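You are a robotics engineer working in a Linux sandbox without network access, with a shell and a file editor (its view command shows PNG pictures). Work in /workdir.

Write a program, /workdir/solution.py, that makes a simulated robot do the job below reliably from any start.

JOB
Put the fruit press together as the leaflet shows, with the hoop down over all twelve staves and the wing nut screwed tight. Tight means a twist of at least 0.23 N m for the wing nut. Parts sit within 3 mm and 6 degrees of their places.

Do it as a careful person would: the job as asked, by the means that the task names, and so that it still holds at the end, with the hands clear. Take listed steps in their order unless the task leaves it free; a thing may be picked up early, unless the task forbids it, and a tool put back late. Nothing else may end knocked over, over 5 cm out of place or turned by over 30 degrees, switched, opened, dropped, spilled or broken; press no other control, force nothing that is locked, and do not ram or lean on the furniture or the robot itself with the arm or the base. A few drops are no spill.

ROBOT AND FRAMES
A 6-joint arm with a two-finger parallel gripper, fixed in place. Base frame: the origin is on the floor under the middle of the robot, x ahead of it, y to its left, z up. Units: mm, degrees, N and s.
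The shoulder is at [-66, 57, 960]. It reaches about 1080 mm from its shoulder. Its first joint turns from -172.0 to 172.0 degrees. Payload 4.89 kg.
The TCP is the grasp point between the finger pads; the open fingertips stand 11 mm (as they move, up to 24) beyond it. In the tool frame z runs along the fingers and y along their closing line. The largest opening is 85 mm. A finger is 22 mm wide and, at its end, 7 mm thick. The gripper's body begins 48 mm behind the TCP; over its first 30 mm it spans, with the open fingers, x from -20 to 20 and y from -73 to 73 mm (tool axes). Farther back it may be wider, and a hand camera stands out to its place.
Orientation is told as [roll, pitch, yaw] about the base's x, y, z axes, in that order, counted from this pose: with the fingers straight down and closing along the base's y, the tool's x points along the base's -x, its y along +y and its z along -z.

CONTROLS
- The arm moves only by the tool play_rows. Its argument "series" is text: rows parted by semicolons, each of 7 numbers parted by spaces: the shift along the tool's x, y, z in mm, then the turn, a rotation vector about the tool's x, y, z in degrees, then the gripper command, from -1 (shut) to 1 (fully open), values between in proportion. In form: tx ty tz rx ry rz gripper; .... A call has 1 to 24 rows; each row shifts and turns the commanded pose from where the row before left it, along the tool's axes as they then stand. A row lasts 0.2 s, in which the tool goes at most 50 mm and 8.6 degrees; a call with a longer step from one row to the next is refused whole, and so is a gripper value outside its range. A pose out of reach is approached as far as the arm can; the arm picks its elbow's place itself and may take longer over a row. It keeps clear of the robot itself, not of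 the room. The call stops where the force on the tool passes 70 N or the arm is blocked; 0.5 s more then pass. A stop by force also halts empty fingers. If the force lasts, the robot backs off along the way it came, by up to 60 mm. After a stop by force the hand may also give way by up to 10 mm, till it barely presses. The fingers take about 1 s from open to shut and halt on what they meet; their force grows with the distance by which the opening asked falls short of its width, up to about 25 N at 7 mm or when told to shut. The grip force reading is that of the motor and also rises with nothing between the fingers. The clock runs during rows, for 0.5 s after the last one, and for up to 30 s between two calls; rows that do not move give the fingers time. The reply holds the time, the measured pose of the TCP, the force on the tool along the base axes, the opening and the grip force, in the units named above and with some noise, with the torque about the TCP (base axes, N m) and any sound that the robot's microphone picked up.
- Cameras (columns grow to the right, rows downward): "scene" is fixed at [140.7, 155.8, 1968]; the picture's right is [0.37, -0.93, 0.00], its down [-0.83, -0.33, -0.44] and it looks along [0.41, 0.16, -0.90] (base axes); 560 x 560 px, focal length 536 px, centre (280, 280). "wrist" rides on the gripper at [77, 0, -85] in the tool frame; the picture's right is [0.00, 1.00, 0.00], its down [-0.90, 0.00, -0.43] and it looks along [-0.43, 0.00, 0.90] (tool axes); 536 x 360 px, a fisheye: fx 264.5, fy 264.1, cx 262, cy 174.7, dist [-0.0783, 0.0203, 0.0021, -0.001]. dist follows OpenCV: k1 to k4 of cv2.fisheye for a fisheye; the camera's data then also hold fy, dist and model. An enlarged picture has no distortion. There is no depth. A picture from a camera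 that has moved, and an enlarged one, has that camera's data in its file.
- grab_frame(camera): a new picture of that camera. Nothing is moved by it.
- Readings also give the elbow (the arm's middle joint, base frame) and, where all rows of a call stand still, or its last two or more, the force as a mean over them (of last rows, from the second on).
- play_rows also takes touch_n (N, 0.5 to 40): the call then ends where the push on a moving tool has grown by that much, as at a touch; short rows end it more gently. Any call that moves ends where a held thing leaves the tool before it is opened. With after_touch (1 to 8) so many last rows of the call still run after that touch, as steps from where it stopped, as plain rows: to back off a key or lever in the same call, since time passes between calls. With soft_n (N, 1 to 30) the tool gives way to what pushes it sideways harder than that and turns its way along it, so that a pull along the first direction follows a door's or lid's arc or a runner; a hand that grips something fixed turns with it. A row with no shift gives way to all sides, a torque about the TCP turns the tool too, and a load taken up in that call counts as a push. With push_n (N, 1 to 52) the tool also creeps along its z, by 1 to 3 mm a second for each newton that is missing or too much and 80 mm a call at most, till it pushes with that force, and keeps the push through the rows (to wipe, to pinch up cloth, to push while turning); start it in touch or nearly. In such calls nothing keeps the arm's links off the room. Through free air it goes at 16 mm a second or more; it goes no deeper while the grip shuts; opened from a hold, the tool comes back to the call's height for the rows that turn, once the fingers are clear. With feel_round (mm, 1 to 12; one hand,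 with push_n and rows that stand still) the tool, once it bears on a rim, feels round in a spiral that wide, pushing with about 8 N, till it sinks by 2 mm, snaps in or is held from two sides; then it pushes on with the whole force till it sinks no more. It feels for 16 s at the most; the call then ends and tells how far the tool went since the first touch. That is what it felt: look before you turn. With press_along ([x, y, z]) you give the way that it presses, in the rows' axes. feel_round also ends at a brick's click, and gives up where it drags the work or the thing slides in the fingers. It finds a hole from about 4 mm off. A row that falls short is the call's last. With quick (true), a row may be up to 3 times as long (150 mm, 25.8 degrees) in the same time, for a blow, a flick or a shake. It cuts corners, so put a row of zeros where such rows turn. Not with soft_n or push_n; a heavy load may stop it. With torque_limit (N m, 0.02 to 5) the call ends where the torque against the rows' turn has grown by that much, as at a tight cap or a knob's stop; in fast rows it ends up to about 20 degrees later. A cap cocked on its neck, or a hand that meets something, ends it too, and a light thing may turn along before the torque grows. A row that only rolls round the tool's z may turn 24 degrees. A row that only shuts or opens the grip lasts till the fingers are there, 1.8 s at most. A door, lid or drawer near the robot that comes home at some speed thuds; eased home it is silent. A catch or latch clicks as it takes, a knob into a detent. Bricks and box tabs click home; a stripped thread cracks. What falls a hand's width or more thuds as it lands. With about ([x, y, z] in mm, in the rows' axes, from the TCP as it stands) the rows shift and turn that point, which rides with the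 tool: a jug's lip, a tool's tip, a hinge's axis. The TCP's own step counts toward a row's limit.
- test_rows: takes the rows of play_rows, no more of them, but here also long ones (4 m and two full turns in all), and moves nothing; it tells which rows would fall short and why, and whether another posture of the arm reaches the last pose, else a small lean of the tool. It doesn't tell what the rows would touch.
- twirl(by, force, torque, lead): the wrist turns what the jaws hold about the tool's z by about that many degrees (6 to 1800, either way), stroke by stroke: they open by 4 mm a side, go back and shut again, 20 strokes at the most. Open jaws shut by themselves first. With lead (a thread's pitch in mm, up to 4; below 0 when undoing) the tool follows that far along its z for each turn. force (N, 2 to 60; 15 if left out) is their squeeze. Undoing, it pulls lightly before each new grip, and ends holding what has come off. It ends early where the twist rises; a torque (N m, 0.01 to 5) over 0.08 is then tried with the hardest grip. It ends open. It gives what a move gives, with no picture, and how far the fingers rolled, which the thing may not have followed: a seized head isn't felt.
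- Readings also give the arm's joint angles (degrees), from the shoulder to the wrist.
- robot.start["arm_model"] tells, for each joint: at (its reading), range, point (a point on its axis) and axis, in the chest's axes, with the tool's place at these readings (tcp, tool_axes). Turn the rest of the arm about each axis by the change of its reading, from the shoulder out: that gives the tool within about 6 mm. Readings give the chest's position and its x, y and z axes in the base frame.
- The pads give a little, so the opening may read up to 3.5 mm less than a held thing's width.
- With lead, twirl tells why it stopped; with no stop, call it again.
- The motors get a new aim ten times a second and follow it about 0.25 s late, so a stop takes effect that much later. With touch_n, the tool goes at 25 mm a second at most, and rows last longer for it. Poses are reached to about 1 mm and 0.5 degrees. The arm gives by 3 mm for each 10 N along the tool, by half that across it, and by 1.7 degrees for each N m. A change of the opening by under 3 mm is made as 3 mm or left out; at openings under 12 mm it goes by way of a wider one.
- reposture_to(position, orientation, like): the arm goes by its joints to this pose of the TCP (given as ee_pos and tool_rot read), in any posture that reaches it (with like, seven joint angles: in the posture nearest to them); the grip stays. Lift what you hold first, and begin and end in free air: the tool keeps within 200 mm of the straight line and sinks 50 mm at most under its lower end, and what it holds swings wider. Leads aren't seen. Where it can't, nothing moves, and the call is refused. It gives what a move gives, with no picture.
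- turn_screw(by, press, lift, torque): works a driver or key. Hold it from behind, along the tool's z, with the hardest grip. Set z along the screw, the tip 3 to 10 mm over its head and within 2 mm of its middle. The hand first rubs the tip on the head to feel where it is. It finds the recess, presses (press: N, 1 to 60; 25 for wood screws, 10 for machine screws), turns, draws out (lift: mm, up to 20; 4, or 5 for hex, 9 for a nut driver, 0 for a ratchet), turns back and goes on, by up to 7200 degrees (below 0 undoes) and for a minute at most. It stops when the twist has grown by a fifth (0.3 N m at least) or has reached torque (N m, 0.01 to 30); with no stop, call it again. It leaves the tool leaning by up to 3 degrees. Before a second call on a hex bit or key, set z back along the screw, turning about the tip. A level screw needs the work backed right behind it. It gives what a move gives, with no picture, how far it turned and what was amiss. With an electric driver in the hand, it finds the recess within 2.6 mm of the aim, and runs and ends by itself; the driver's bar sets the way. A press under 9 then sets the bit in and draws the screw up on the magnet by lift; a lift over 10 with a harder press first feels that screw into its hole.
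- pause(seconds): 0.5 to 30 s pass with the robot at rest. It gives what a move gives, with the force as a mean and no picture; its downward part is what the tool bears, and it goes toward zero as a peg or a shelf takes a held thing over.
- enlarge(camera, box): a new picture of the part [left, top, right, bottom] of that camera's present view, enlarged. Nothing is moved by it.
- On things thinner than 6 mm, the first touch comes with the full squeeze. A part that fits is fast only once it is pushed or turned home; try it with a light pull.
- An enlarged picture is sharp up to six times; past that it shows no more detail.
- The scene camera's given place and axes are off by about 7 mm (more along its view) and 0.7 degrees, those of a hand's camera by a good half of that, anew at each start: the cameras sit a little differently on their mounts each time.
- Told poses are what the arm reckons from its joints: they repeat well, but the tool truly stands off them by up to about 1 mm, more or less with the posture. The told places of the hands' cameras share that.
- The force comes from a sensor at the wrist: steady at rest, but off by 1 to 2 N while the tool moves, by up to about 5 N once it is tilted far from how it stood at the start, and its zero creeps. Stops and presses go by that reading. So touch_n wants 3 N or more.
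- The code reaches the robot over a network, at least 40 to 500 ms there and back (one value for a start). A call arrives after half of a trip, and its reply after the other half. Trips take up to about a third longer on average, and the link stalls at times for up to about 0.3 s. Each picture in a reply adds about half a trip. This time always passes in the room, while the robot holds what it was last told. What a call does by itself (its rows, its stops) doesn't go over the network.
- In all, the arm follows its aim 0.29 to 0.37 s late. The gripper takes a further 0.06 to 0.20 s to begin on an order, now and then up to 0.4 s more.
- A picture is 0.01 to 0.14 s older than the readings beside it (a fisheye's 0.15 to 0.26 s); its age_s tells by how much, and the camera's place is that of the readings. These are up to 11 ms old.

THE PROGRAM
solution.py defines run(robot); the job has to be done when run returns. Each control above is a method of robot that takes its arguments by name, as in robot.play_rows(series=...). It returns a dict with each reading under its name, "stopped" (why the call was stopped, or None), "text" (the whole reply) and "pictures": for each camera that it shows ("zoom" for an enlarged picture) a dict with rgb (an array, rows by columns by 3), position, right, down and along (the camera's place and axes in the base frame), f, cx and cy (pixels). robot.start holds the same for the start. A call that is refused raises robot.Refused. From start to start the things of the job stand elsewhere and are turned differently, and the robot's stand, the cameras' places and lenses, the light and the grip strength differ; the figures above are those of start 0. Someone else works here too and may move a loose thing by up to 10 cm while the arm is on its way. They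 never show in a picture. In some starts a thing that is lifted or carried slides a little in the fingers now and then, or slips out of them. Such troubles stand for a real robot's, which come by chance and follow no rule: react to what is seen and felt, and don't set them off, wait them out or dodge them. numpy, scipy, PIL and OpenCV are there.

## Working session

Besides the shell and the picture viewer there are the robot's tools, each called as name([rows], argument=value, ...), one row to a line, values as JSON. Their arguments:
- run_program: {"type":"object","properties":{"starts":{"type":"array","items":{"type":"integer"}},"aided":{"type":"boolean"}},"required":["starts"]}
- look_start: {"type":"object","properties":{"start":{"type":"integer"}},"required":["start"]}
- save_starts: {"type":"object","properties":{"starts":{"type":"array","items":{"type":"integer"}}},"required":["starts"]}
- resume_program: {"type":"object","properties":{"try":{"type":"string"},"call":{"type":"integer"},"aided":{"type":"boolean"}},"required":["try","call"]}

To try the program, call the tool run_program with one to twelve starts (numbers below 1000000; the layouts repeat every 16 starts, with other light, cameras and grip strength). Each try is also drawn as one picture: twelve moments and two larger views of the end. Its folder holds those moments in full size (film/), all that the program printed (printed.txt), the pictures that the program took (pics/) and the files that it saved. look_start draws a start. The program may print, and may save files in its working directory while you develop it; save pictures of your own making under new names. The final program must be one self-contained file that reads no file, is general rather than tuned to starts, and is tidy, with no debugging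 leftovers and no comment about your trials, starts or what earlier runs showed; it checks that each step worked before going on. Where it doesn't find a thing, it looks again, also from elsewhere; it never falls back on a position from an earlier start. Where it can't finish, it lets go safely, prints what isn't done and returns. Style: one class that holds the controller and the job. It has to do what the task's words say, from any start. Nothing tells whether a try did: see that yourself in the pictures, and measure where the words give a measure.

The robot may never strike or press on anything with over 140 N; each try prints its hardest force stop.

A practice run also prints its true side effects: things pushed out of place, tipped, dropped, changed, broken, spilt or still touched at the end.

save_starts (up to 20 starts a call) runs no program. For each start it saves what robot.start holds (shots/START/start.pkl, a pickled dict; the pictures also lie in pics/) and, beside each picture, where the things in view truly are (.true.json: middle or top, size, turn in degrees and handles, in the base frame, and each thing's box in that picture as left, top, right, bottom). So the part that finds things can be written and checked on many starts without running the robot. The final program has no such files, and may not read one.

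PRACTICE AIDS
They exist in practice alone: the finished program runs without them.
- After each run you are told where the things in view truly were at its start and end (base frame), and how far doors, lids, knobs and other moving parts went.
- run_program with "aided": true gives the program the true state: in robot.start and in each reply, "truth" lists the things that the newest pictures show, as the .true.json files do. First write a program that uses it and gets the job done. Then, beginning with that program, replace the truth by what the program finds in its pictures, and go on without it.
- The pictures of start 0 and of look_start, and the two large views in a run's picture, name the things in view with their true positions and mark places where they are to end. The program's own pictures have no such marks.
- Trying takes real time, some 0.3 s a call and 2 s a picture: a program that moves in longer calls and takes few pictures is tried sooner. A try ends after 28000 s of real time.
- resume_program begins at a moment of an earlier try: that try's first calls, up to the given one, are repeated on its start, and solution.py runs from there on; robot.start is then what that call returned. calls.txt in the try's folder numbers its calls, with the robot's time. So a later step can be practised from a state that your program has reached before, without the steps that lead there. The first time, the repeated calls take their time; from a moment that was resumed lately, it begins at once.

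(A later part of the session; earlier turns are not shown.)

```bash
cd /workdir; sed -n 1,420p src/a_vision.py
```

```text
"""Puts the fruit press together in the leaflet's order.

Every part is found by fitting its outline to pictures of the hand camera, which is first
calibrated on the pan. A part is measured again in the fingers before it is set in, and is
lowered by touch. The hand leans, so that the tall spindle passes beside its palm.

Lengths are in mm and angles in degrees. Poses are 4 x 4 matrices; a part's frame lies in the
middle of its underside, with z along its axis.
"""
from contextlib import suppress
from functools import lru_cache, partial
from itertools import combinations, islice, product
from types import SimpleNamespace

import cv2
import numpy as np
from scipy.ndimage import maximum_filter
from scipy.spatial.transform import Rotation

# ---------------------------------------------------------------------------------- shapes

PAN_FLOOR, SOCKET_TOP, SPINDLE_TOP = 42.0, 62.0, 216.5
SOCKET_RADIUS = 62.0
BOARD = 10.0
STAVE = (-12.6, 12.6, -4.6, 4.6, 0.4, 104.6)
STAVE_MIDDLE, NUT_MIDDLE = np.array([0, 0, 52.5]), np.array([0, 0, 16])
RACK_SLOTS = np.array(list(product((-90, -30, 30, 90), (-57, 0, 57), [0])))
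RAILS = [x + side for x in (-90, -30, 30, 90) for side in (-8, 8)]


def shape(height, radius, solids, circles=(), sides=(), lines=()):
    """A part's model. Solids are rings (r0, r1, z0, z1) or boxes (x0, x1, y0, y1, z0, z1); its
    outline is made of circles (r, z), cylinder sides (r, z0, z1) and groups of straight lines."""
    return SimpleNamespace(height=height, radius=radius, solids=solids, circles=circles,
                           sides=sides, lines=lines)


def at_each_socket(*lines):
    """Lines given for one socket, repeated for all twelve."""
    return [Rotation.from_euler("z", angle, degrees=True).apply(line)
            for angle in range(0, 360, 30) for line in lines]


def mirrored(*ends):
    """A line and its mirror images in the part's two upright planes of symmetry."""
    return list({tuple(sorted((i * x, j * y, z) for x, y, z in ends)) for i in (-1, 1) for j in (-1, 1)})


def rectangle(x0, x1, y0, y1):
    corners = [(x0, y0, 0), (x1, y0, 0), (x1, y1, 0), (x0, y1, 0)]
    return [[side] for side in zip(corners, corners[1:] + corners[:1])]


SHAPES = {
    "rack": shape(
        0, 220, [(-148.6, 148.6, -158.6, 98.6, -50, -0.2)] + [(x - 2.6, x + 2.6, -74, 74, 0, 18) for x in RAILS],
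        lines=rectangle(-149, 149, -159, 99)
        + [[[(x + side, -70, 18.3), (x + side, 70, 18.3)] for x in RAILS for side in (-2.8, 2.8)]]),
    "board": shape(0, 200, [(-148.6, 148.6, -128.6, 128.6, -50, -0.2)], lines=rectangle(-149, 149, -129, 129)),
    "pan": shape(
        SPINDLE_TOP, 102,
        [(0, 101, 28, PAN_FLOOR), (98.2, 101.4, 28, 55), (54.8, 55.8, 28, 61), (69.5, 71, 28, 61.4),
         (0, 5.5, 28, 216.1)],
        circles=[(101.8, 55.8), (97.7, 55.8), (4, SPINDLE_TOP)], sides=[(5.7, 150, 208)],
        lines=[at_each_socket([(r, -12, z), (r, 12, z)])
               for r, z in ((53.5, 62), (56.6, 60.4), (67.4, 60.4), (71.4, 62))]
        + [at_each_socket(*[[(58, y, 60.4), (66, y, 60.4)] for y in (-13.4, 13.4)])]),
    "spout": shape(
        48, 128, [(100, 128, -5, 5, 37, 47)],
        lines=[[[(104, y, 42), (126, y, 42)]] for y in (-6, 6)] + [[[(128, -5, 45), (128, 5, 45)]]]),
    "strainer": shape(
        19, 51, [(7, 51, 0, 3), (7, 12, 0, 19)],
        circles=[(51, 3), (12, 19), (7.7, 19)], sides=[(12, 5, 17)]),
    "ram": shape(
        90, 50, [(7, 50, 0, 18.3), (7, 21, 0, 90)],
        circles=[(50, 18.3), (21, 90), (8.7, 90), (6.6, 88), (49.4, -0.1), (7, -0.1)], sides=[(21, 25, 85)]),
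    "stave": shape(
        105, 14, [STAVE],
        lines=[mirrored((-12.7, 4.7, z), (12.7, 4.7, z)) + mirrored((12.7, -4.7, z), (12.7, 4.7, z))
               for z in (104.7, 0.3)] + [mirrored((12.8, 4.9, 22), (12.8, 4.9, 102))]),
    "held stave": shape(
        105, 14, [STAVE],
        lines=[mirrored((x, -3.6, z), (x, 3.6, z)) for x, z in ((11.8, 105), (13, 103.8), (12.8, 0.8))]
        + [mirrored((12.8, 4.9, z0), (12.8, 4.9, z1)) for z0, z1 in ((2, 14), (20, 80))]),
    "hoop": shape(
        28, 74, [(69.5, 74, 0, 27.4), (60, 74, 13, 15)],
        circles=[(74, 28), (71.7, 28), (69.2, 25.5), (59.7, 15)]),
    "block": shape(
        18, 27, [(7.5, 27, 0, 18)],
        circles=[(27, 18), (8.7, 18), (6.7, 16)], sides=[(27, 3, 15)]),
    "washer": shape(
        10, 20, [(7.3, 20, 0, 10)],
        circles=[(20, 10), (8, 10), (6.8, 8.6)], sides=[(20, 2, 8)]),
    "nut": shape(
        32, 34, [(7, 14, 0, 22.5), *[(*x, -3.9, 3.9, *z) for x0, x1, z in (
            (14, 20, (8.5, 22.5)), (20, 25, (10.5, 27)), (25, 33.2, (13, 30.6))) for x in ((x0, x1), (-x1, -x0))]],
        circles=[(13.9, 22.5), (7.9, 22.5), (6.4, 21), (14.1, 0.3)], sides=[(14.1, 2, 20)],
        lines=[mirrored((15, 4.2, 23.5), (24.5, 4.2, 31)), mirrored((15, 4.2, 6.2), (32, 4.2, 12.2)),
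               mirrored((33.4, 4.2, 14), (33.4, 4.2, 30)),
               mirrored((26, 4.2, 31), (33, 4.2, 31)) + mirrored((33.6, -3, 31), (33.6, 3, 31))]),
}
YAWS = {"pan": np.arange(0, 30, 5.0), "stave": np.arange(0, 180, 15.0), "nut": np.arange(0, 180, 12.0)}


# -------------------------------------------------------------------------------- geometry

def turn(vector):
    return cv2.Rodrigues(np.radians(np.array(vector, float)))[0]


def turn_vector(rotation):
    return Rotation.from_matrix(rotation).as_rotvec(degrees=True)


def unit(vectors):
    return vectors / (np.linalg.norm(vectors, axis=-1, keepdims=True) + 1e-9)


def frame(position=(0, 0, 0), rotation=np.eye(3)):
    pose = np.eye(4)
    pose[:3, :3], pose[:3, 3] = rotation, position
    return pose


def upright(position, yaw=0.0):
    return frame(position, turn([0, 0, yaw]))


def shifted(pose, by):
    return frame(by) @ pose


def nudged(pose, step):
    """The pose after a shift and a turn along its own axes."""
    return pose @ frame(step[:3], turn(step[3:]))


def inverse(pose):
    return frame(-pose[:3, :3].T @ pose[:3, 3], pose[:3, :3].T)


def carry(pose, points):
    return np.asarray(points, float) @ pose[:3, :3].T + pose[:3, 3]


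def yaw_of(pose):
    return np.degrees(np.arctan2(-pose[0, 1], pose[1, 1]))


def lean_of(pose):
    return np.degrees(np.arccos(np.clip(pose[2, 2], -1, 1)))


def wrap(angle, period=360.0):
    return (angle + period / 2) % period - period / 2


def apart(a, b):
    """The level distance between two poses."""
    return np.linalg.norm(a[:2, 3] - b[:2, 3])


def overturned(kind):
    """A part's pose on itself, upside down."""
    return frame([0, 0, SHAPES[kind].height], turn([180, 0, 0]))


def distance(bodies, points):
    """The signed distance of each point from the nearest of the bodies, given as (pose, solids)."""
    nearest = np.full(points.shape[:-1], np.inf)
    for pose, solids in bodies:
        x, y, z = np.moveaxis(carry(inverse(pose), points), -1, 0)
        for solid in solids:
            along = (np.hypot(x, y), z) if len(solid) == 4 else (x, y, z)
            bounds = [-np.inf, *solid[1:]] if len(solid) == 4 and solid[0] == 0 else solid
            gaps = np.array([np.maximum(low - v, v - high)
                             for v, low, high in zip(along, bounds[::2], bounds[1::2])])
            outside = np.sqrt((np.maximum(gaps, 0) ** 2).sum(0))
            nearest = np.minimum(nearest, outside + np.minimum(gaps.max(0), 0))
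    return nearest


def skin(solids, spacing=8.0):
    """Points over the surfaces of the solids."""
    def steps(low, high):
        return np.linspace(low, high, int(np.ceil((high - low) / spacing)) + 1)

    points = []
    for solid in solids:
        if len(solid) == 4:
            angles = steps(0, 2 * np.pi * solid[1]) / solid[1]
            points += [(solid[1] * np.cos(a), solid[1] * np.sin(a), z)
                       for a in angles for z in steps(*solid[2:])]
        else:
            grid = np.stack(np.meshgrid(*map(steps, solid[::2], solid[1::2])), -1).reshape(-1, 3)
            points += list(grid[((grid == solid[::2]) | (grid == solid[1::2])).any(1)])
    return np.array(points)


# --------------------------------------------------------------------------------- pictures

def make_view(picture, mount=None, blockers=()):
    """A picture with its camera's pose; mount corrects the told pose, blockers hide things."""
    told = frame(picture["position"], np.c_[picture["right"], picture["down"], picture["along"]])
    image = cv2.GaussianBlur(np.sqrt(picture["rgb"].astype(np.float32)) * 16, (0, 0), 0.8)
    return SimpleNamespace(
        rgb=picture["rgb"], image=image, field=edge_field(image), told=told, blockers=blockers,
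        pose=told if mount is None else nudged(told, mount), f=picture["f"],
        centre=np.array([picture["cx"], picture["cy"]]), lens=picture.get("dist"))


def project(view, points, camera=None):
    local = carry(inverse(view.pose if camera is None else camera), points)
    flat = local[..., :2] / np.maximum(local[..., 2:], 1.0)
    if view.lens is not None:
        spread = np.linalg.norm(flat, axis=-1, keepdims=True) + 1e-9
        angle = np.arctan(spread)
        flat = flat / spread * angle * np.polyval([*view.lens[::-1], 1], angle ** 2)
    return flat * view.f + view.centre


def pixel_size(view, point):
    return np.linalg.norm(point - view.pose[:3, 3]) / view.f


def in_picture(view, pixels, margin=3):
    size = np.array(view.rgb.shape[1::-1])
    return ((pixels > margin) & (pixels < size - 1 - margin)).all(-1)


def sample(image, pixels):
    grid = np.atleast_3d(pixels) if pixels.ndim == 3 else pixels[:, None]
    values = cv2.remap(image, grid.astype(np.float32), None, cv2.INTER_LINEAR,
                       borderMode=cv2.BORDER_REPLICATE)
    return values if pixels.ndim == 3 else values[:, 0]


def edge_field(image):
    """Per pixel, the doubled direction of the colour gradient, of length 0 (flat) to 1 (an edge)."""
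    gx, gy = (cv2.Sobel(image, cv2.CV_32F, *order, scale=1 / 8) for order in ((1, 0), (0, 1)))
    field = np.dstack([(gx * gx - gy * gy).sum(2), 2 * (gx * gy).sum(2)])
    square = np.linalg.norm(field, axis=2, keepdims=True) + 1e-6
    return field / (square + max(2.0, 6 * float(np.median(square))))


def doubled(normals):
    return np.stack([normals[..., 0] ** 2 - normals[..., 1] ** 2,
                     2 * normals[..., 0] * normals[..., 1]], -1)


@lru_cache(maxsize=None)
def fixed_outline(kind):
    """Rows of point, direction and group number along a part's circles and lines."""
    rows = []
    for group, (r, z) in enumerate(SHAPES[kind].circles):
        for a in np.linspace(0, 2 * np.pi, int(20 + r), endpoint=False):
            rows.append([r * np.cos(a), r * np.sin(a), z, -np.sin(a), np.cos(a), 0, group])
    for group, lines in enumerate(SHAPES[kind].lines, len(SHAPES[kind].circles)):
        for start, end in np.array(lines, float):
            length = np.linalg.norm(end - start)
            count = int(2.5 + length / 6) if kind == "pan" else int(3 + length / 5)
            rows += [[*(start + (end - start) * (i + 0.5) / count), *(end - start) / length, group]
                     for i in range(count)]
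    return np.array(rows)


def balanced(groups):
    """Weights for outline points, by which a long group does not drown the short ones."""
    groups = groups.astype(int)
    return 1 / np.sqrt(np.bincount(groups)[groups])


def outline(view, kind, pose, others=()):
    """The points, directions and groups of the part's outline that the view can see."""
    eye = carry(inverse(pose), view.pose[:3, 3])
    rows = [fixed_outline(kind)]
    for r, z0, z1 in SHAPES[kind].sides:
        if np.hypot(*eye[:2]) > 1.5 * r:
            for side in (-1, 1):
                a = np.arctan2(eye[1], eye[0]) + side * np.arccos(r / np.hypot(*eye[:2]))
                rows.append([[r * np.cos(a), r * np.sin(a), z, 0, 0, 1, rows[0][-1, 6] + 1]
                             for z in np.linspace(z0, z1, int(3 + (z1 - z0) / 5))])
    rows = np.vstack(rows)
    rows = rows[in_picture(view, project(view, carry(pose, rows[:, :3])))]
    points = carry(pose, rows[:, :3])
    rays = view.pose[:3, 3] - points
    lengths = np.linalg.norm(rays, axis=1)
    near = np.cumsum(np.linspace(0.8, 7, 44))[:, None, None] * rays / lengths[:, None] + points
    seen = distance([(pose, SHAPES[kind].solids)], near).min(0, initial=1) > -0.05
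    others = [body for body in others if apart(body[0], pose) < 260]
    seen &= distance(others, near).min(0, initial=9) > 1.0
    if view.blockers:
        far = np.minimum(np.linspace(40, 220, 46)[:, None], lengths) / lengths
        seen &= distance(view.blockers, view.pose[:3, 3] - far[..., None] * rays).min(0, initial=9) > 0.3
    return rows[seen, :3], rows[seen, 3:6], rows[seen, 6].astype(int)


def traced(view, pose, points, directions):
    """Where outline points lie in the picture, and the outline's normals there."""
    pixels = project(view, carry(pose, points))
    along = unit(project(view, carry(pose, points + 0.5 * directions)) - pixels)
    return pixels, np.stack([-along[..., 1], along[..., 0]], -1)


def nearest_edges(view, pixels, normals, reach):
    """For each pixel, the offset along its normal to the likeliest edge, and whether one is there."""
    offsets = np.arange(-np.ceil(reach) - 1.5, np.ceil(reach) + 1.6, 0.5)
    along = np.c_[-normals[:, 1], normals[:, 0]]
    profile = sum(sample(view.image, (pixels + k * along)[:, None] + offsets[:, None] * normals[:, None])
                  for k in (-1.5, 0, 1.5)) / 3
    slope = np.linalg.norm(profile[:, 2:] - profile[:, :-2], axis=2)
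    before, here, after = slope[:, :-2], slope[:, 1:-1], slope[:, 2:]
    offsets = offsets[2:-2]
    merit = np.where((here >= before) & (here > after) & (here > 2),
                     np.sqrt(here) * np.exp(-(offsets / reach) ** 2), 0)
    rows, best = np.arange(len(pixels)), merit.argmax(1)
    before, here, after = before[rows, best], here[rows, best], after[rows, best]
    fine = 0.25 * (before - after) / np.minimum(before - 2 * here + after, -1e-6)
    return offsets[best] + fine, merit[rows, best] > 0


def support(views, kind, pose, others=()):
    """How well the pictures show the part's outline at this pose: about 0 (not) to 1 (fully)."""
    values, groups = [], []
    for view in views:
        points, directions, group = outline(view, kind, pose, others)
        if len(points):
            pixels, normals = traced(view, pose, points, directions)
            offset, found = nearest_edges(view, pixels, normals, 1.5)
            close = found * np.exp(-(offset / max(1.0, 0.6 / pixel_size(view, pose[:3, 3]))) ** 2)
            there = pixels + (found * offset)[:, None] * normals
            values.append(close * (sample(view.field, there) * doubled(normals)).sum(1))
            groups.append(group)
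    if sum(map(len, values)) < 16:
        return 0.0
    return float(np.average(np.concatenate(values), weights=balanced(np.concatenate(groups))))


def fit(views, kind, pose, spread, others=(), start=np.zeros(6), pivot=np.zeros(3), mount=None,
        reaches=(2.0, 1.2, 0.7, 0.5)):
    """Draws the part's outline onto the pictures' edges, beginning one step (start) from the pose.
    spread is the doubt about the pose along and about its own axes, which go through the pivot.
    With mount, the camera's mount is fitted too, in place."""
    spread = np.r_[spread, [5, 5, 5, 0.5, 0.5, 0.5] if mount is not None else np.zeros(6)]
    free = np.flatnonzero(spread)
    state = np.r_[start, np.zeros(6) if mount is None else mount]

    def pose_at(state):
        return nudged(pose @ frame(pivot), state[:6]) @ frame(-pivot)

    def pixels_at(view, points, state):
        camera = None if mount is None else nudged(view.told, state[6:])
        return project(view, carry(pose_at(state), points), camera)

    outlines = [outline(view, kind, pose_at(state), others) for view in views]
    for reach in reaches:
        slopes, misses = [np.zeros((0, len(free)))], [np.zeros(0)]
        for view, (points, directions, _) in zip(views, outlines):
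            if len(points) < 6:
                continue
            pixels, normals = traced(view, pose_at(state), points, directions)
            pixel = pixel_size(view, carry(pose, points.mean(0)))
            offset, found = nearest_edges(view, pixels, normals, max(1.3, reach / pixel))
            moved = [((pixels_at(view, points, state + 0.01 * np.eye(12)[i]) - pixels) * normals).sum(1)
                     for i in free]
            slopes.append(np.array(moved).T[found] * pixel / 0.01)
            misses.append(offset[found] * pixel)
        slopes, misses, step = np.vstack(slopes), np.concatenate(misses), np.zeros(len(free))
        for scale in reach * np.array([1, 0.6, 0.4, 0.3, 0.3]):
            weighted = slopes.T / (1 + ((misses - slopes @ step) / scale) ** 2) / 0.5 ** 2
            step = np.linalg.solve(weighted @ slopes + np.diag(spread[free] ** -2.0),
                                   weighted @ misses - state[free] / spread[free] ** 2)
        state[free] += step
        if mount is not None:
            mount[:] = state[6:]
            for view in views:
                view.pose = nudged(view.told, mount)
    return pose_at(state)


def refine(views, kind, pose, spread, others=(), pivot=np.zeros(3), tries=2):
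    """The part's pose and its support, searched for within 2.5 spreads of the given pose."""
    spread = np.array(spread, float)
    lever = np.sqrt(((fixed_outline(kind)[:, None, :3] - pivot) ** 2 * (1 - np.eye(3))).sum(2).max(0))
    travel = 2.5 * spread * np.r_[1, 1, 1, np.radians(lever)]
    grain = next(g for g in np.arange(0.6, 9, 0.2) if np.prod(2 * (travel // g) + 1) < 5000)
    axes = [np.arange(-n, n + 1) * 2.5 * s / max(n, 1) for n, s in zip(travel // grain, spread)]
    steps = np.stack(np.meshgrid(*axes, indexing="ij"), -1).reshape(-1, 6)
    rotations = Rotation.from_rotvec(steps[:, 3:], degrees=True).as_matrix()
    scores = -0.004 * ((steps / np.maximum(spread, 1e-6)) ** 2).sum(1)
    for view in views:
        points, directions, groups = outline(view, kind, pose, others)
        keep = slice(None, None, len(points) // 150 + 1)
        points, directions, groups = points[keep], directions[keep], groups[keep]
        if len(points) > 5:
            normals = traced(view, pose, points, directions)[1]
            moved = (points - pivot) @ rotations.transpose(0, 2, 1) + pivot + steps[:, None, :3]
            field = cv2.GaussianBlur(view.field, (0, 0), 0.4 * grain / pixel_size(view, pose[:3, 3]))
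            meeting = (sample(field, project(view, carry(pose, moved))) * doubled(normals)).sum(2)
            scores += np.average(meeting, 1, balanced(groups)) / len(views)
    scores = scores.reshape([len(axis) for axis in axes])
    peaks = np.flatnonzero(scores == maximum_filter(scores, 3))
    fits = [fit(views, kind, pose, spread, others, steps[i], pivot, reaches=(grain, 0.8, 0.6, 0.5))
            for i in peaks[np.argsort(-scores.flat[peaks])][:tries]]
    return max(((support(views, kind, found, others), found) for found in fits), key=lambda item: item[0])


def plan_view(view, centre, half, z, pixel):
    """The picture as seen from straight above on the level z; rows run along x, columns along y."""
    steps = np.arange(-half, half, pixel)
    grid = np.stack(np.meshgrid(centre[0] + steps, centre[1] + steps, [z], indexing="ij"), -1)[:, :, 0]
    pixels = project(view, grid)
    coarse = pixel / pixel_size(view, [*centre[:2], z])
    image = cv2.GaussianBlur(view.image, (0, 0), 0.4 * coarse) if coarse > 1.5 else view.image
    return sample(image, pixels), in_picture(view, pixels), grid


def scan(view, kind, centre, half, levels, yaws=(0.0,), pixel=1.2, count=6):
    """The likeliest upright poses of a part on the given levels, as (score, pose), best first."""
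    rows = fixed_outline(kind)
```

```bash
cd /workdir; sed -n 420,680p src/a_vision.py
```

```text
    rows = fixed_outline(kind)
    rows = rows[(np.abs(rows[:, 5]) < 0.7) & (rows[:, 2] > 1) & (rows[:, 2] < 200)]
    heights = np.where(rows[:, 5] == 0, rows[:, 2], np.round(rows[:, 2] / 6) * 6)
    weights = balanced(rows[:, 6])
    size = int(np.hypot(rows[:, 0], rows[:, 1]).max() / pixel) + 2
    found = []
    for level in levels:
        scores = np.zeros(len(yaws), object)
        for z in np.unique(heights):
            image, valid, grid = plan_view(view, centre, half + size * pixel, level + z, pixel)
            field = cv2.GaussianBlur(edge_field(image) * valid[..., None], (0, 0), 0.6)
            layer = heights == z
            for i, yaw in enumerate(yaws):
                spots = np.rint(rows[layer, :3] @ turn([0, 0, yaw]).T / pixel).astype(int) + size
                normals = unit((rows[layer, 3:6] @ turn([0, 0, yaw]).T)[:, :2] * [1, -1])
                kernel = np.zeros((2 * size + 1, 2 * size + 1, 2), np.float32)
                np.add.at(kernel, (spots[:, 0], spots[:, 1]), doubled(normals) * weights[layer, None])
                scores[i] = scores[i] + cv2.matchTemplate(field, kernel, cv2.TM_CCORR)
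        scores = np.array(list(scores)) / weights.sum()
        best = scores.max(0)
        for i, j in np.argwhere((best == maximum_filter(best, int(14 / pixel))) & (best > 0.15)):
            found.append((float(best[i, j]), upright([*grid[i + size, j + size, :2], level],
                                                     yaws[scores[:, i, j].argmax()])))
    return sorted(found, key=lambda item: -item[0])[:count]


# ----------------------------------------------------------------------- parts in any pose

def distinct(options, pivot, gap):
    """The best of these scores and poses whose pivots lie apart by the gap, best first."""
    kept = []
    for score, pose in sorted(options, key=lambda option: -option[0]):
        if all(np.linalg.norm((pose - other) @ [*pivot, 1]) > gap for _, other in kept):
            kept.append((score, pose))
    return kept


def with_axis(axis):
    """A rotation that takes z to this axis."""
    return Rotation.align_vectors([axis], [[0, 0, 1]])[0].as_matrix()


def edge_rays(view):
    """The rays through both ends of each straight edge in the picture."""
    finder = cv2.createLineSegmentDetector(cv2.LSD_REFINE_STD, quant=0.7)
    ends = finder.detect(cv2.cvtColor(view.rgb, cv2.COLOR_RGB2GRAY))[0]
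    ends = np.zeros((0, 2, 2)) if ends is None else ends.reshape(-1, 2, 2)
    ends = ends[np.linalg.norm(ends[:, 0] - ends[:, 1], axis=1) > 22]
    return np.dstack([(ends - view.centre) / view.f, np.ones((len(ends), 2))]) @ view.pose[:3, :3].T


def agreement(view, points, directions):
    """How well the picture's edges run along these directions at these points."""
    pixels = project(view, points)
    along = unit(project(view, points + directions) - pixels)
    return -(sample(view.field, pixels) * doubled(along)).sum(-1) * in_picture(view, pixels)


def better_part(scores):
    """The mean over the views, counting the worst one only a little: it may show a hidden side."""
    return np.average(np.sort(scores, 0), 0, [0.2] + [1] * (len(scores) - 1))


def space_edges(views, low, high):
    """Pairs of point and direction: where straight edges of two views meet between these corners."""
    found = []
    for (a, rays_a), (b, rays_b) in combinations([(view.pose[:3, 3], edge_rays(view)) for view in views], 2):
        planes_a, planes_b = (unit(np.cross(rays[:, 0], rays[:, 1])) for rays in (rays_a, rays_b))
        i, j = np.nonzero(np.abs(planes_a @ planes_b.T) < 0.99)
        ends = np.hstack([eye + rays * (planes @ (other - eye))[:, None, None] / (rays @ planes[..., None] + 1e-9)
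                          for eye, other, rays, planes in ((a, b, rays_a[i], planes_b[j]),
                                                           (b, a, rays_b[j], planes_a[i]))])
        way = unit(ends[:, 1] - ends[:, 0])
        along = (ends * way[:, None]).sum(2)
        span = np.ptp(along, axis=1)
        shared = np.abs(along[:, ::2] - along[:, 1::2]).sum(1) - span
        good = ((ends > low) & (ends < high)).all((1, 2)) & (span < 130) & (shared > 15)
        found.append(np.stack([ends.mean(1), way], 1)[good])
    return np.vstack(found)


def long_edges(views, edges, count=150):
    """The middles and directions of those edges that all views bear out best over a stave's length."""
    points = edges[:, :1] + np.arange(-90, 91, 3.0)[:, None] * edges[:, 1:]
    scores = better_part([cv2.blur(agreement(view, points, edges[:, 1:]), (35, 1))[:, 17:-17] for view in views])
    middles, ways = points[np.arange(len(edges)), 17 + scores.argmax(1)], edges[:, 1]
    kept = []
    for i in np.argsort(-scores.max(1)):
        gaps = middles[kept] - middles[i]
        twins = (np.linalg.norm(gaps, axis=1) < 25) & (np.linalg.norm(np.cross(gaps, ways[i]), axis=1) < 3)
        if len(kept) < count and not (twins & (np.abs(ways[kept] @ ways[i]) > 0.998)).any():
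            kept.append(i)
    return zip(middles[kept], ways[kept])


def stave_along(views, middle, way):
    """The score and pose of the likeliest stave that has one of its long edges on this line."""
    rows, halves = fixed_outline("stave")[::2], np.array([12.6, 4.6, 52])
    points = rows[:, :3] - STAVE_MIDDLE

    def score(view, rotations, middles):
        eyes = (view.pose[:3, 3] - middles)[:, None] @ rotations
        facing = ((np.abs(points) > halves) & (np.sign(points) * eyes > halves)).any(2)
        back = rotations.transpose(0, 2, 1)
        return np.average(agreement(view, points @ back + middles[:, None], rows[:, 3:6] @ back), 1,
                          (facing + 1e-9) * balanced(rows[:, 6]))

    rotations = with_axis(way) @ np.array([turn([0, 0, roll]) for roll in range(0, 360, 8)] * 2)
    middles = middle + (rotations @ np.repeat([[12.8, 4.9, 0], [-12.8, 4.9, 0]], 45, 0)[..., None])[..., 0]
    best = np.argsort(-better_part([score(view, rotations, middles) for view in views]))[:4]
    slides = np.arange(-36, 37, 1.5)[:, None] * way
    rotations, middles = np.repeat(rotations[best], len(slides), 0), (middles[best, None] + slides).reshape(-1, 3)
    scores = better_part([score(view, rotations, middles) for view in views])
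    best = scores.argmax()
    return scores[best], frame(middles[best], rotations[best]) @ frame(-STAVE_MIDDLE)


def find_staves(views, low, high, others):
    """The supports and poses of staves that lie any way between these corners, best first."""
    edges = space_edges(views, low, high)
    edges = edges[distance(others, edges[:, 0]) > 2.5][:30000]
    guesses = [stave_along(views, *edge) for edge in long_edges(views, edges)] if len(edges) else []
    poses = [fit(views, "stave", pose, [2, 2, 2, 2, 2, 6], others, pivot=STAVE_MIDDLE)
             for _, pose in distinct(guesses, STAVE_MIDDLE, 3)[:30]]
    poses = [pose if pose[2, 2] > 0 else pose @ overturned("stave") for pose in poses]
    return distinct([(support(views, "stave", pose, others), pose) for pose in poses], STAVE_MIDDLE, 9)


def ellipse_points(ellipses):
    """Pixels round each ellipse (x, y, width, height, angle), and the normals there."""
    around = np.exp(2j * np.pi * np.arange(40) / 40)
    x, y, width, height, angle = np.array(ellipses, float).reshape(-1, 5).T[..., None]
    spin = np.exp(1j * np.radians(angle))
    pixels = x + 1j * y + spin * (width * around.real + 1j * height * around.imag) / 2
    normals = spin * (height * around.real + 1j * width * around.imag)
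    return np.dstack([pixels.real, pixels.imag]), unit(np.dstack([normals.real, normals.imag]))


def fit_ellipse(pixels):
    (x, y), (width, height), angle = cv2.fitEllipseDirect(pixels.astype(np.float32))
    return np.nan_to_num([x, y, width, height, angle])


def snap_ellipse(view, ellipse):
    """The ellipse drawn onto the picture's edges nearby."""
    for reach in (4, 3, 2):
        (pixels,), (normals,) = ellipse_points(ellipse)
        offset, found = nearest_edges(view, pixels, normals, reach)
        pixels = pixels + offset[:, None] * normals
        found &= (sample(view.field, pixels) * doubled(normals)).sum(1) > 0.3
        if found.sum() > 12:
            ellipse = fit_ellipse(pixels[found])
    return ellipse


def best_ellipses(view, ellipses, count):
    """Those of the ellipses that the picture bears out best, without twins."""
    ellipses = [ellipse for ellipse in ellipses if 28 < ellipse[3] < min(330, 4 * ellipse[2])][:30000]
    if not ellipses:
        return []
    ellipses, (pixels, normals), kept = np.array(ellipses), ellipse_points(ellipses), []
    for i in np.argsort(-((sample(view.field, pixels) * doubled(normals)).sum(2) * in_picture(view, pixels)).sum(1)):
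        if len(kept) < count and (np.abs(ellipses[kept, :4] - ellipses[i, :4]).max(1) > 3).all():
            kept.append(i)
    return ellipses[kept]


def find_ellipses(view):
    """The ellipses that the picture's curved edges lie on."""
    edges = cv2.Canny(np.clip(view.image, 0, 255).astype(np.uint8), 14, 30, L2gradient=True)
    curves = cv2.findContours(edges, cv2.RETR_LIST, cv2.CHAIN_APPROX_NONE)[0]
    rough = [fit_ellipse(curve[first:first + size, 0]) for curve, size in product(curves, (30, 50, 80, 130, 210))
             for first in range(0, len(curve) - size, size // 4)]
    return best_ellipses(view, [snap_ellipse(view, ellipse) for ellipse in best_ellipses(view, rough, 300)], 60)


def circles_behind(view, ellipse):
    """The two circles of radius 1 that look like this ellipse: their middles, from the camera, and axes."""
    x, y, width, height, angle = ellipse
    to_unit = np.diag([2 / width, 2 / height, 1]) @ turn([0, 0, -angle]) @ np.array(
        [[view.f, 0, view.centre[0] - x], [0, view.f, view.centre[1] - y], [0, 0, 1]])
    (low, mid, high), axes = np.linalg.eigh(to_unit.T @ np.diag([1, 1, -1]) @ to_unit)
    ahead = view.pose[:3, :3] @ axes[:, 0] * np.sign(axes[2, 0]) * np.sqrt((mid - low) / (high - low))
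    aside = view.pose[:3, :3] @ axes[:, 2] * np.sqrt((high - mid) / (high - low))
    return [((high * ahead + side * low * aside) / np.sqrt(-low * high), -ahead - side * aside) for side in (-1, 1)]


def best_place(views, kind, rotation, places):
    """The score and pose of a part turned this way at that of the places which all views bear out best."""
    rows = fixed_outline(kind)
    points, directions = places[:, None] + rows[:, :3] @ rotation.T, rows[:, 3:6] @ rotation.T
    scores = better_part([np.average(agreement(view, points, directions), 1, balanced(rows[:, 6])) for view in views])
    return scores.max(), frame(places[scores.argmax()], rotation)


def find_rounds(kind, views, low, high, others):
    """The supports and poses of round parts that lie any way between these corners, best first."""
    rims, guesses = [circle for circle in SHAPES[kind].circles if circle[0] > 11], []
    for view in views:
        circles = [circle for ellipse in find_ellipses(view) for circle in circles_behind(view, ellipse)]
        for (middle, axis), (r, z) in product(circles, rims):
            axis = axis if z > 1 else -axis
            places = view.pose[:3, 3] + r * middle * np.arange(0.93, 1.07, 0.005)[:, None] - z * axis
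            if ((places > low) & (places < high)).all(1).any():
                guesses.append(best_place(views, kind, with_axis(axis), places))
    pivot = np.array([0, 0, SHAPES[kind].height / 2])
    return distinct([refine(views, kind, pose, [1.5, 1.5, 1.5, 4, 4, 0], others, pivot, 1)
                     for _, pose in distinct(guesses, pivot, 4)[:10]], pivot, 9)


def dark_blobs(view, fine, coarse):
    """How much each pixel stands out as dark grey, like the nut, on a scale between these blurs."""
    rgb = cv2.GaussianBlur(view.rgb.astype(np.float32), (0, 0), 1.0)
    bright = rgb.max(2)
    grey = np.clip((0.34 - np.ptp(rgb, axis=2) / (bright + 15)) / 0.1, 0, 1)
    mask = grey * np.clip((0.8 - bright / np.percentile(bright, 80)) / 0.15, 0, 1)
    return cv2.GaussianBlur(mask, (0, 0), fine) - cv2.GaussianBlur(mask, (0, 0), coarse)


def values_at(views, images, points):
    """What images of the views hold at these points, taken together."""
    pixels = [project(view, points) for view in views]
    return better_part([sample(image, there) * in_picture(view, there)
                        for view, image, there in zip(views, images, pixels)])


def nuts_at(views, spot):
    """Scores and poses of a nut at this spot: each way in which it can rest, jolted till it fits best."""
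    rows, random = fixed_outline("nut")[::2], np.random.default_rng(0)
    images = [dark_blobs(view, 2, 90) for view in views]
    rotations = Rotation.from_euler("xz", list(product((15, 90, 150), range(0, 360, 15))), degrees=True)
    count = len(rotations)
    places, parents = np.tile(spot, (count, 1)), np.arange(40 * count) % count
    for reach in (8, 6, 5, 4, 3, 2):
        twists, shifts = random.normal(0, reach, (2, len(parents), 3))
        twists[:count] = shifts[:count] = 0
        rotations = Rotation.from_rotvec(twists, degrees=True) * rotations[parents]
        places, back = places[parents] + shifts / 3, rotations.inv().as_matrix()
        points = (rows[:, :3] - NUT_MIDDLE) @ back + places[:, None]
        edges = better_part([agreement(view, points, rows[:, 3:6] @ back) for view in views])
        scores = np.average(edges + 0.3 * values_at(views, images, points), 1, balanced(rows[:, 6]))
        best = count * scores.reshape(-1, count).argmax(0) + np.arange(count)
        rotations, places = rotations[best], places[best]
    return [(score, frame(place, rotation) @ frame(-NUT_MIDDLE))
            for score, place, rotation in zip(scores[best], places, rotations.as_matrix())]


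def find_nuts(views, low, high, others):
    """The supports and poses of nuts that lie any way between these corners, best first."""
    grid = np.stack(np.meshgrid(*map(np.arange, low, high, [6] * 3), indexing="ij"), -1)
    scores = values_at(views, [dark_blobs(view, 13, 40) for view in views], np.vstack(grid)).reshape(grid.shape[:3])
    peaks = (scores == maximum_filter(scores, 5)) & (scores > 0.15)
    spots, found = grid[peaks][np.argsort(-scores[peaks])], []
    for spot in spots[distance(others, spots) > 5][:4]:
        poses = [pose for _, pose in distinct(nuts_at(views, spot), [0, 0, 60], 3)[:20]]
        poses.sort(key=lambda pose: -support(views, "nut", pose, others))
        found += [refine(views, "nut", pose, [1.5, 1.5, 1.5, 4, 4, 4], others, NUT_MIDDLE, 1) for pose in poses[:3]]
    return distinct(found, NUT_MIDDLE, 9)
```

```bash
cd /workdir; sed -n 1,420p src/b_robot.py
```

```text
# --------------------------------------------------------------------------- hand and arm

DOWNWARD = np.diag([-1.0, 1.0, -1.0])
OPEN = 85.0


def pointing(yaw, tilt):
    """The tool's axes: fingers down, the hand leaning by tilt to its camera's side, which is -x
    at yaw 0."""
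    return turn([0, 0, yaw]) @ turn([0, -tilt, 0]) @ DOWNWARD


def fingertip(width):
    """How far the fingertips stand beyond the TCP."""
    return np.sqrt(57.5 ** 2 - (width / 2 - 5.5) ** 2) - 33


@lru_cache(maxsize=None)
def hand_solids(width):
    half, tip = width / 2, fingertip(width)
    crank = np.radians(30) - np.arcsin((half - 5.5) / 57.5)
    knuckle = np.array([30.6 + 32 * np.cos(crank), -84 + 32 * np.sin(crank)])
    finger = [(-11, 11, half, half + 7.5, tip - 38, tip), (-11, 11, half, half + 14, tip - 45, tip - 16),
              (-14, 14, half + 2, half + 31, tip - 58, tip - 33), (-14, 14, 25, knuckle[0], -92, -72)]
    finger += [(-14, 14, y - 7, y + 7, z - 7, z + 7)
               for y, z in np.linspace(knuckle, [half + 25.5, tip - 52], 5)]
    finger += [(-20, 20, y - 6, y + 6, z - 7, z + 7)
               for y, z in np.linspace([12.7, -78], [half + 7, tip - 45], 5)]
    return finger + [(x0, x1, -y1, -y0, z0, z1) for x0, x1, y0, y1, z0, z1 in finger] + [
        (-20, 20, -32, 32, -80, -52), (0, 38, -242, -75), (62, 103, -14, 14, -116, -76),
        (30, 70, -14, 14, -135, -100), (-70, -38, -15, 15, -128, -88)]


@lru_cache(maxsize=None)
def hand_skin(width):
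    return skin(hand_solids(width), 9.0)


def read_arm(start):
    """The arm's joints, without the one that does not move."""
    model = {name: np.array(value) for name, value in start["arm_model"].items()}
    moving = np.linalg.norm(model["axis"], axis=1) > 0.5
    return SimpleNamespace(
        chest=frame(start["chest position"], np.array(start["chest axes"]).T), moving=moving,
        at=model["at"][moving], points=model["point"][moving], axes=model["axis"][moving],
        limits=model["range"][moving] + [14, -14], tool=frame(model["tcp"], model["tool_axes"].T))


def chain(arm, angles):
    """The joints' points and axes and the tool's pose at these angles."""
    pose, points, axes = arm.chest, [], []
    for point, axis, angle in zip(arm.points, arm.axes, angles - arm.at):
        points.append(carry(pose, point))
        axes.append(pose[:3, :3] @ axis)
        rotation = turn(axis * angle)
        pose = pose @ frame(point - rotation @ point, rotation)
    return np.array(points), np.array(axes), pose @ arm.tool


def polar(arm, point):
    """A point's distance and bearing from the arm's first axis."""
    x, y = np.asarray(point)[:2] - carry(arm.chest, arm.points[0])[:2]
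    return np.hypot(x, y), np.degrees(np.arctan2(y, x))


def wrist_yaw(arm, pose):
    """The tool's yaw, counted so that the last joint stays within its range."""
    neutral = polar(arm, pose[:3, 3])[1] - 15
    return neutral + wrap(yaw_of(pose) - neutral)


def comfortable(angles):
    """Whether the wrist is well away from being straight and the elbow from the robot's body behind it."""
    return 30 < abs(angles[4]) < 150 and angles[1] > np.interp(angles[0], [8, 22, 30, 40, 70, 100],
                                                               [-95, -55, -26, -17, -13, -4])


def posture(arm, pose):
    """The joint angles that reach the pose well within their ranges, or None."""
    home = arm.chest @ arm.tool
    swing = polar(arm, pose[:3, 3])[1] - polar(arm, home[:3, 3])[1]
    angles = arm.at + [swing, 0, 0, 0, 0, swing - wrist_yaw(arm, pose) + wrist_yaw(arm, home)]
    for _ in range(14):
        points, axes, tool = chain(arm, angles)
        miss = np.r_[pose[:3, 3] - tool[:3, 3], 5 * turn_vector(pose[:3, :3] @ tool[:3, :3].T)]
        if np.linalg.norm(miss) < 1:
            return angles if comfortable(angles) else None
        slopes = np.c_[np.radians(np.cross(axes, tool[:3, 3] - points)), 5 * axes]
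        step = np.linalg.solve(slopes @ slopes.T + 0.02 * np.eye(6), slopes @ miss)
        angles = np.clip(angles + step / max(1, np.abs(step).max() / 25), *arm.limits.T)
    return None


def wrist_points(arm, angles):
    """Points along the middle of the forearm and the wrist."""
    points, axes, _ = chain(arm, angles)
    corners = [points[2], points[3] + 22 * unit(points[3] - points[2]), points[4], points[5] - 100 * axes[5]]
    return np.vstack([np.linspace(a, b, 6) for a, b in zip(corners, corners[1:])])


def keep_shoulder_off(arm, edge):
    """Limits the first joint, so that the shoulder's housing stays short of the table's edge at x."""
    reach = (edge - 15 - carry(arm.chest, arm.points[0])[0]) / 190
    arm.limits[0, 0] = -np.degrees(np.arcsin(np.clip(reach, 0.58, 1)))


def steps_between(start, goal, length, angle):
    """Poses from start to goal in a straight line, no farther apart than this length and angle."""
    shift, twist = goal[:3, 3] - start[:3, 3], turn_vector(start[:3, :3].T @ goal[:3, :3])
    count = int(max(np.linalg.norm(shift) / length, np.linalg.norm(twist) / angle)) + 1
    return [frame(start[:3, 3] + shift * i / count, start[:3, :3] @ turn(twist * i / count))
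            for i in range(1, count + 1)]


def series(start, poses, opening):
    """The rows that lead from start through the poses."""
    changes = [inverse(before) @ after for before, after in zip([start, *poses], poses)]
    rows = [[*change[:3, 3], *turn_vector(change[:3, :3]), 2 * opening / OPEN - 1] for change in changes]
    return "; ".join(" ".join(f"{value:.4f}" for value in row) for row in rows)


# ---------------------------------------------------------------------------------- the job

def grips(width, opening, height, tilts, yaws=range(0, 360, 15), back=0.0, side=0.0):
    """Ways to hold a part, each with the tool's pose on it. They are given by the part's width,
    the opening on the way to it, the height of the fingers' lowest corner over its underside, the
    hand's tilts and yaws, and how far the fingertips stand from its axis, away from the camera
    and along the closing line."""
    found = []
    for yaw, tilt in product(yaws, tilts):
        rotation = pointing(0, tilt)
        tips = np.array([back, side, height + 11 * abs(np.sin(np.radians(tilt)))])
        pose = upright([0, 0, 0], yaw) @ frame(tips - fingertip(width) * rotation[:, 2], rotation)
        found.append(SimpleNamespace(width=width, opening=opening, pose=pose))
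    return found


def side_grips(kind, tilts):
    """Ways to hold a round part from beside its axis; the nut is held by the tips of its wings."""
    width, height, side = {"strainer": (24, 5.5, 0), "ram": (42, 65, 0), "hoop": (5, 16.5, 71.5),
                           "block": (54, 2, 0), "washer": (40, 1.5, 0), "nut": (68, 14, 0)}[kind]
    reach, yaws = (8, (80, 85, 90, 95, 100, 260, 265, 270, 275, 280)) if kind == "nut" else (12, range(0, 360, 15))
    return [grip for tilt, sign in product(tilts, (-1, 1)) for grip in grips(
        width, width + 16, height, [sign * tilt], yaws, sign * (reach - 11 * abs(np.cos(np.radians(tilt)))), side)]


@lru_cache(maxsize=None)
def righting_grips(kind):
    """Ways to hold a fallen part by which it can be stood up; a stave is taken near either end."""
    def above(level, grips):
        return [grip for grip in grips if carry(grip.pose, hand_skin(grip.opening))[:, 2].min() > level]

    if kind != "stave":
        return above(0, side_grips(kind, (35, 45, 58, 72)))
    found = []
    for (width, depth, yaws), (reach, play), height, tilt in product(
            ((26, 10, (90, 270)), (10, 26, (0, 180))), ((9, 14), (7, 7)), (50, 75), range(-75, 61, 15)):
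        back = np.sign(tilt) * (reach - depth / 2 - 11 * np.cos(np.radians(tilt)))
        found += above(22, grips(width, width + play, height, [tilt], yaws, back))
    return found + [SimpleNamespace(width=grip.width, opening=grip.opening, pose=overturned(kind) @ grip.pose)
                    for grip in found]


def step(name, kind, seat, entry, grips, spare=None):
    """A step of the leaflet: the part's seat on the pan, the height at which it is threaded, its grips
    and spare ones for a seat that those do not reach. The nut comes to rest on the thread, over its seat."""
    return SimpleNamespace(name=name, kind=kind, seat=seat, entry=entry, grips=grips, spare=spare or grips,
                           rest=seat[2, 3] + 9.5 * (kind == "nut"),
                           yaws=yaw_of(seat) + np.arange(0, 360, 180 if kind == "stave" else 15))


def leaflet():
    def on_spindle(name, kind, z, grips):
        return step(name, kind, upright([0, 0, z]), SPINDLE_TOP, grips)

    steps = [on_spindle("strainer disc", "strainer", PAN_FLOOR, grips(24, 44, 5.5, (40,), back=5)),
             on_spindle("ram", "ram", 45, grips(42, 62, 65, (30, 35), back=5))]
    for i in range(12):
        seat = upright([0, 0, 0], 90 + 30 * i) @ upright([SOCKET_RADIUS, 0, PAN_FLOOR], 90)
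        steps.append(step(f"stave {i + 1}", "stave", seat, SOCKET_TOP,
                          *(grips(10, 28, 80, [25 * side], (0, 180), back=5 * side) for side in (1, -1))))
    steps.append(step("hoop", "hoop", upright([0, 0, 134]), 147, grips(5, 20, 16.5, (0, 10), side=71.5)))
    for i, tilts in enumerate([(28, 35), (10, 25, 35), (10, 25, 35)]):
        steps.append(on_spindle(f"block {i + 1}", "block", 135 + 18 * i, grips(54, 70, 2, tilts, back=7)))
    steps.append(on_spindle("washer", "washer", 189, grips(40, 56, 1.5, (0, 10, 25))))
    steps.append(on_spindle("wing nut", "nut", 199, grips(28, 44, 4, (0, 8, 15, 25), (0, 28, 152, 180, 208, 332))))
    return steps


def loose_part(kind, pose, score=1.0, stray=False):
    """A thing that is not part of the press yet. A stray one may lie any way, and on other things."""
    return SimpleNamespace(kind=kind, pose=pose, score=score, stray=stray)


def middle_of(part):
    return carry(part.pose, [0, 0, SHAPES[part.kind].height / 2])


@lru_cache(maxsize=None)
def part_skin(kind):
    return skin(SHAPES[kind].solids, 5)


def surface(kind, pose):
    return carry(pose, part_skin(kind))


def gap_around(part, bodies):
    """How far the part stays from the bodies; below zero, how far it reaches into them."""
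    gap = distance(bodies, surface(part.kind, part.pose)).min()
    if part.kind == "stave":
        gap = min(gap, distance(bodies, carry(part.pose, np.linspace([0, 0, 5], [0, 0, 100], 20))).min() - 4.6)
    return gap


def fallen(part):
    return lean_of(part.pose) > (8 if part.kind == "stave" else 35)


def hover(part, grip):
    """The tool's pose from which it comes down to the grip, square to the closing line."""
    goal = part.pose @ grip.pose
    way = np.array([0, 0, 1]) - goal[2, 1] * goal[:3, 1]
    depth = surface(part.kind, part.pose)[:, 2].max() - carry(goal, hand_skin(grip.width))[:, 2].min()
    return shifted(goal, way / way[2] * (depth + (90 if fallen(part) else 22)))


def overlap(part, other):
    """Whether two parts would be in the same place."""
    if part.stray or other.stray:
        return np.linalg.norm(middle_of(part) - middle_of(other)) < 12
    return apart(part.pose, other.pose) < 0.6 * (SHAPES[part.kind].radius + SHAPES[other.kind].radius)


def wall(foot, lean, half_width, height):
    """A body that leans back from a line on the table, as the leaflet does."""
    return foot @ frame(rotation=turn([0, lean, 0])), [(0, 200, -half_width, half_width, -100, height)]


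SURE, SEEN, TRACKED, LIKELY = 0.55, 0.42, 0.39, 0.32
CRAMPED = 1000
TIGHT = 0.45
PROBES = 2.2 * np.array([(0, 0), (0, 0), (-1, 0), (1, 0), (0, -1), (0, 1), (0, 0), (-2, 1), (2, -1), (-2, -1), (2, 1)])
SMALL = ("block", "washer", "nut")


class Stuck(Exception):
    """The job cannot go on."""


class Slipped(Exception):
    """The held part has left the fingers."""


class FruitPress:
    """Drives the robot and assembles the press."""

    def __init__(self, robot):
        self.robot = robot
        self.arm = read_arm(robot.start)
        keep_shoulder_off(self.arm, 0)
        self.note(robot.start)
        self.aim, self.opening = self.tool, OPEN
        self.lens = make_view(robot.start["pictures"]["wrist"])
        self.camera = inverse(self.tool) @ self.lens.told
        self.mount = np.zeros(6)
        self.level = self.arm.chest[2, 3] - 60
        self.pan = None
        self.steps = leaflet()
        self.loose, self.seated = [], []
        self.boards, self.table, self.leaflet = [], [], []
        self.spills, self.failures = [], []
        self.hunts = 0
        self.held = None

    # ------------------------------------------------------------------------------ motion

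    def note(self, reply):
        rotation = Rotation.from_euler("xyz", reply["tool_rot"], degrees=True).as_matrix()
        self.tool = frame(reply["ee_pos"], rotation @ DOWNWARD)
        self.width = reply["gripper_width"]
        self.force, self.moment = np.array(reply["force"]), np.array(reply["moment"])
        self.angles = np.array(reply["joint angles"])[self.arm.moving]

    def play(self, poses, **options):
        """Moves through the poses; tells whether the last one was reached."""
        for first in range(0, len(poses), 24):
            batch = poses[first:first + 24]
            reply = self.robot.play_rows(series=series(self.aim, batch, self.opening), **options)
            self.aim = batch[-1]
            self.note(reply)
            short = reply["stopped"] or np.linalg.norm(self.tool[:3, 3] - self.aim[:3, 3]) > 8
            if short:
                self.aim = self.tool
            if self.held and self.width < 0.6 * self.held.width:
                self.held, self.opening = None, self.held.grip.opening
                raise Slipped
            if short:
                return False
        return True

    def go(self, *goals, stride=35.0, **options):
        """Moves in straight lines through the goals and comes to rest."""
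        poses = []
        for start, goal in zip([self.aim, *goals], goals):
            poses += steps_between(start, goal, stride, 8.0)
        return self.play(poses + [goals[-1]] * 2, **options)

    def true_up(self, goal):
        """Takes the free hand right to this pose; side loads draw the commanded pose off its aim."""
        miss = inverse(self.tool) @ goal
        if np.linalg.norm(miss[:3, 3]) > 1.3 or np.linalg.norm(turn_vector(miss[:3, :3])) > 1.1:
            self.aim = self.tool
            self.go(goal)

    def set_jaws(self, opening):
        self.opening = opening
        self.play([self.aim] * 3)

    def within_reach(self, pose):
        """The nearest pose on the same bearing that the arm reaches."""
        radius, bearing = polar(self.arm, pose[:3, 3])
        way = turn([0, 0, bearing]) @ [np.sign(500 - radius), 0, 0]
        for length in range(0, 400, 15):
            if posture(self.arm, shifted(pose, way * length)) is not None:
                return shifted(pose, way * length)
        return pose

    def overhead(self, pose):
        """The pose raised till the hand and what it holds pass over the spindle and the leaflet."""
        points = np.vstack([hand_skin(10), surface(self.held.kind, self.held.pose) if self.held else hand_skin(OPEN)])
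        pose = shifted(pose, [0, 0, max(self.level + SPINDLE_TOP + 20 - carry(pose, points)[:, 2].min(), 0)])
        while distance(self.leaflet, carry(pose, points)).min() < 25:
            pose = shifted(pose, [0, 0, 15])
        return pose

    def route(self, goal, *onward):
        """A way up, across over everything and down to the goal, from which the arm gets on to
        the onward poses as well; None if there is none."""
        rise, fall = (self.within_reach(self.overhead(pose)) for pose in (self.aim, goal))
        first, last = posture(self.arm, rise), posture(self.arm, fall)
        if last is None:
            return None
        first = self.angles if first is None else first
        count = int(max(apart(rise, fall) / 100, np.abs(last - first).max() / 23)) + 1
        for bulge in (0, 12, 25) if count > 1 else (0,):
            across = [first + share * (last - first) + bulge * np.sin(np.pi * share) * np.array([0, 1, -1, 0, 0, 0])
                      for share in np.arange(1, count) / count]
            way = [rise, *(self.within_reach(self.overhead(chain(self.arm, angles)[2])) for angles in across),
                   fall, goal]
            if "would fall short" not in self.robot.test_rows(series=series(self.aim, [*way, *onward], OPEN)):
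                return way
        return None

    def travel(self, plans, bodies=()):
        """Takes the first plan that the arm can follow. A plan is a goal and poses that have to be
        within reach from there; close to the bodies, the hand comes down by touch. Returns the
        plan's number once at its goal, else None."""
        for number, plan in enumerate(islice(plans, 24)):
            way = self.route(*plan)
            if not way:
                continue
            if bodies and self.room(way[-1], self.opening, bodies, self.level) < 3:
                arrived = self.go(*way[:-1], stride=40.0) and self.go(way[-1], touch_n=6)
            else:
                arrived = self.go(*way, stride=40.0)
            if arrived:
                self.true_up(way[-1])
            return number if arrived else None
        if lean_of(self.aim) < 135:
            self.straighten()
        return None

    def straighten(self):
        """Lifts a hand that leans so far that the arm may not get on, and turns it upright."""
        top = self.overhead(frame(self.aim[:3, 3], pointing(yaw_of(self.aim), 0)))
        self.go(shifted(self.aim, [0, 0, 40]), self.within_reach(top), touch_n=10)

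    # ------------------------------------------------------------------------------ seeing

    def look(self, point, radius):
        """An enlarged picture of the surroundings of a point."""
        camera = nudged(self.tool @ self.camera, self.mount)
        half = max(45.0, self.lens.f * np.arctan(radius / np.linalg.norm(point - camera[:3, 3])))
        size = np.array(self.lens.rgb.shape[1::-1])
        middle = np.clip(project(self.lens, point, camera), 0, size)
        box = np.r_[np.maximum(middle - half, 0), np.minimum(middle + half, size)]
        picture = self.robot.enlarge(camera="wrist", box=[int(v) for v in box])["pictures"]["zoom"]
        held = [(self.tool @ self.held.pose, SHAPES[self.held.kind].solids)] if self.held else []
        return make_view(picture, self.mount, [(self.tool, hand_solids(round(self.width))), *held])

    def vantages(self, point, away, slant, swing, aside):
        """Poses from which the camera sees the point, best first. It comes from the robot's side,
        swung round from there and slanting as asked, as far as the arm's reach allows."""
        bearing, sight = polar(self.arm, point)[1] + swing, turn([0, -18, 0])[:, 2]
        point = point + turn([0, 0, bearing]) @ [0, aside, 0]
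        options = product(range(-10, 50, 5), range(-90, 91, 30))
        for other, veer in sorted(options, key=lambda option: abs(option[0] - slant) + 0.7 * abs(option[1])):
            rotation = pointing(bearing + veer, other - 18)
            pose = self.overhead(frame(point - rotation @ (self.camera[:3, 3] + away * sight), rotation))
            if posture(self.arm, pose) is not None:
                yield [pose]

    def view_of(self, point, radius, away, slant=10, swing=0, aside=0):
        self.travel(self.vantages(point, away, slant, swing, aside))
        if not self.held and self.opening < OPEN:
            self.set_jaws(OPEN)
        view = self.look(point, radius)
        view.spot, view.half = point, radius
        return view

    def press_bodies(self):
        bodies = [(self.pan, SHAPES["pan"].solids + SHAPES["spout"].solids)]
        return bodies + [(self.pan @ done.seat, SHAPES[done.kind].solids) for done in self.seated]

    def bodies(self, without=None):
        """The press, the rack's rails and the loose parts."""
        rails = [(board.pose, SHAPES[board.kind].solids[1:]) for board in self.boards if board is not without]
```

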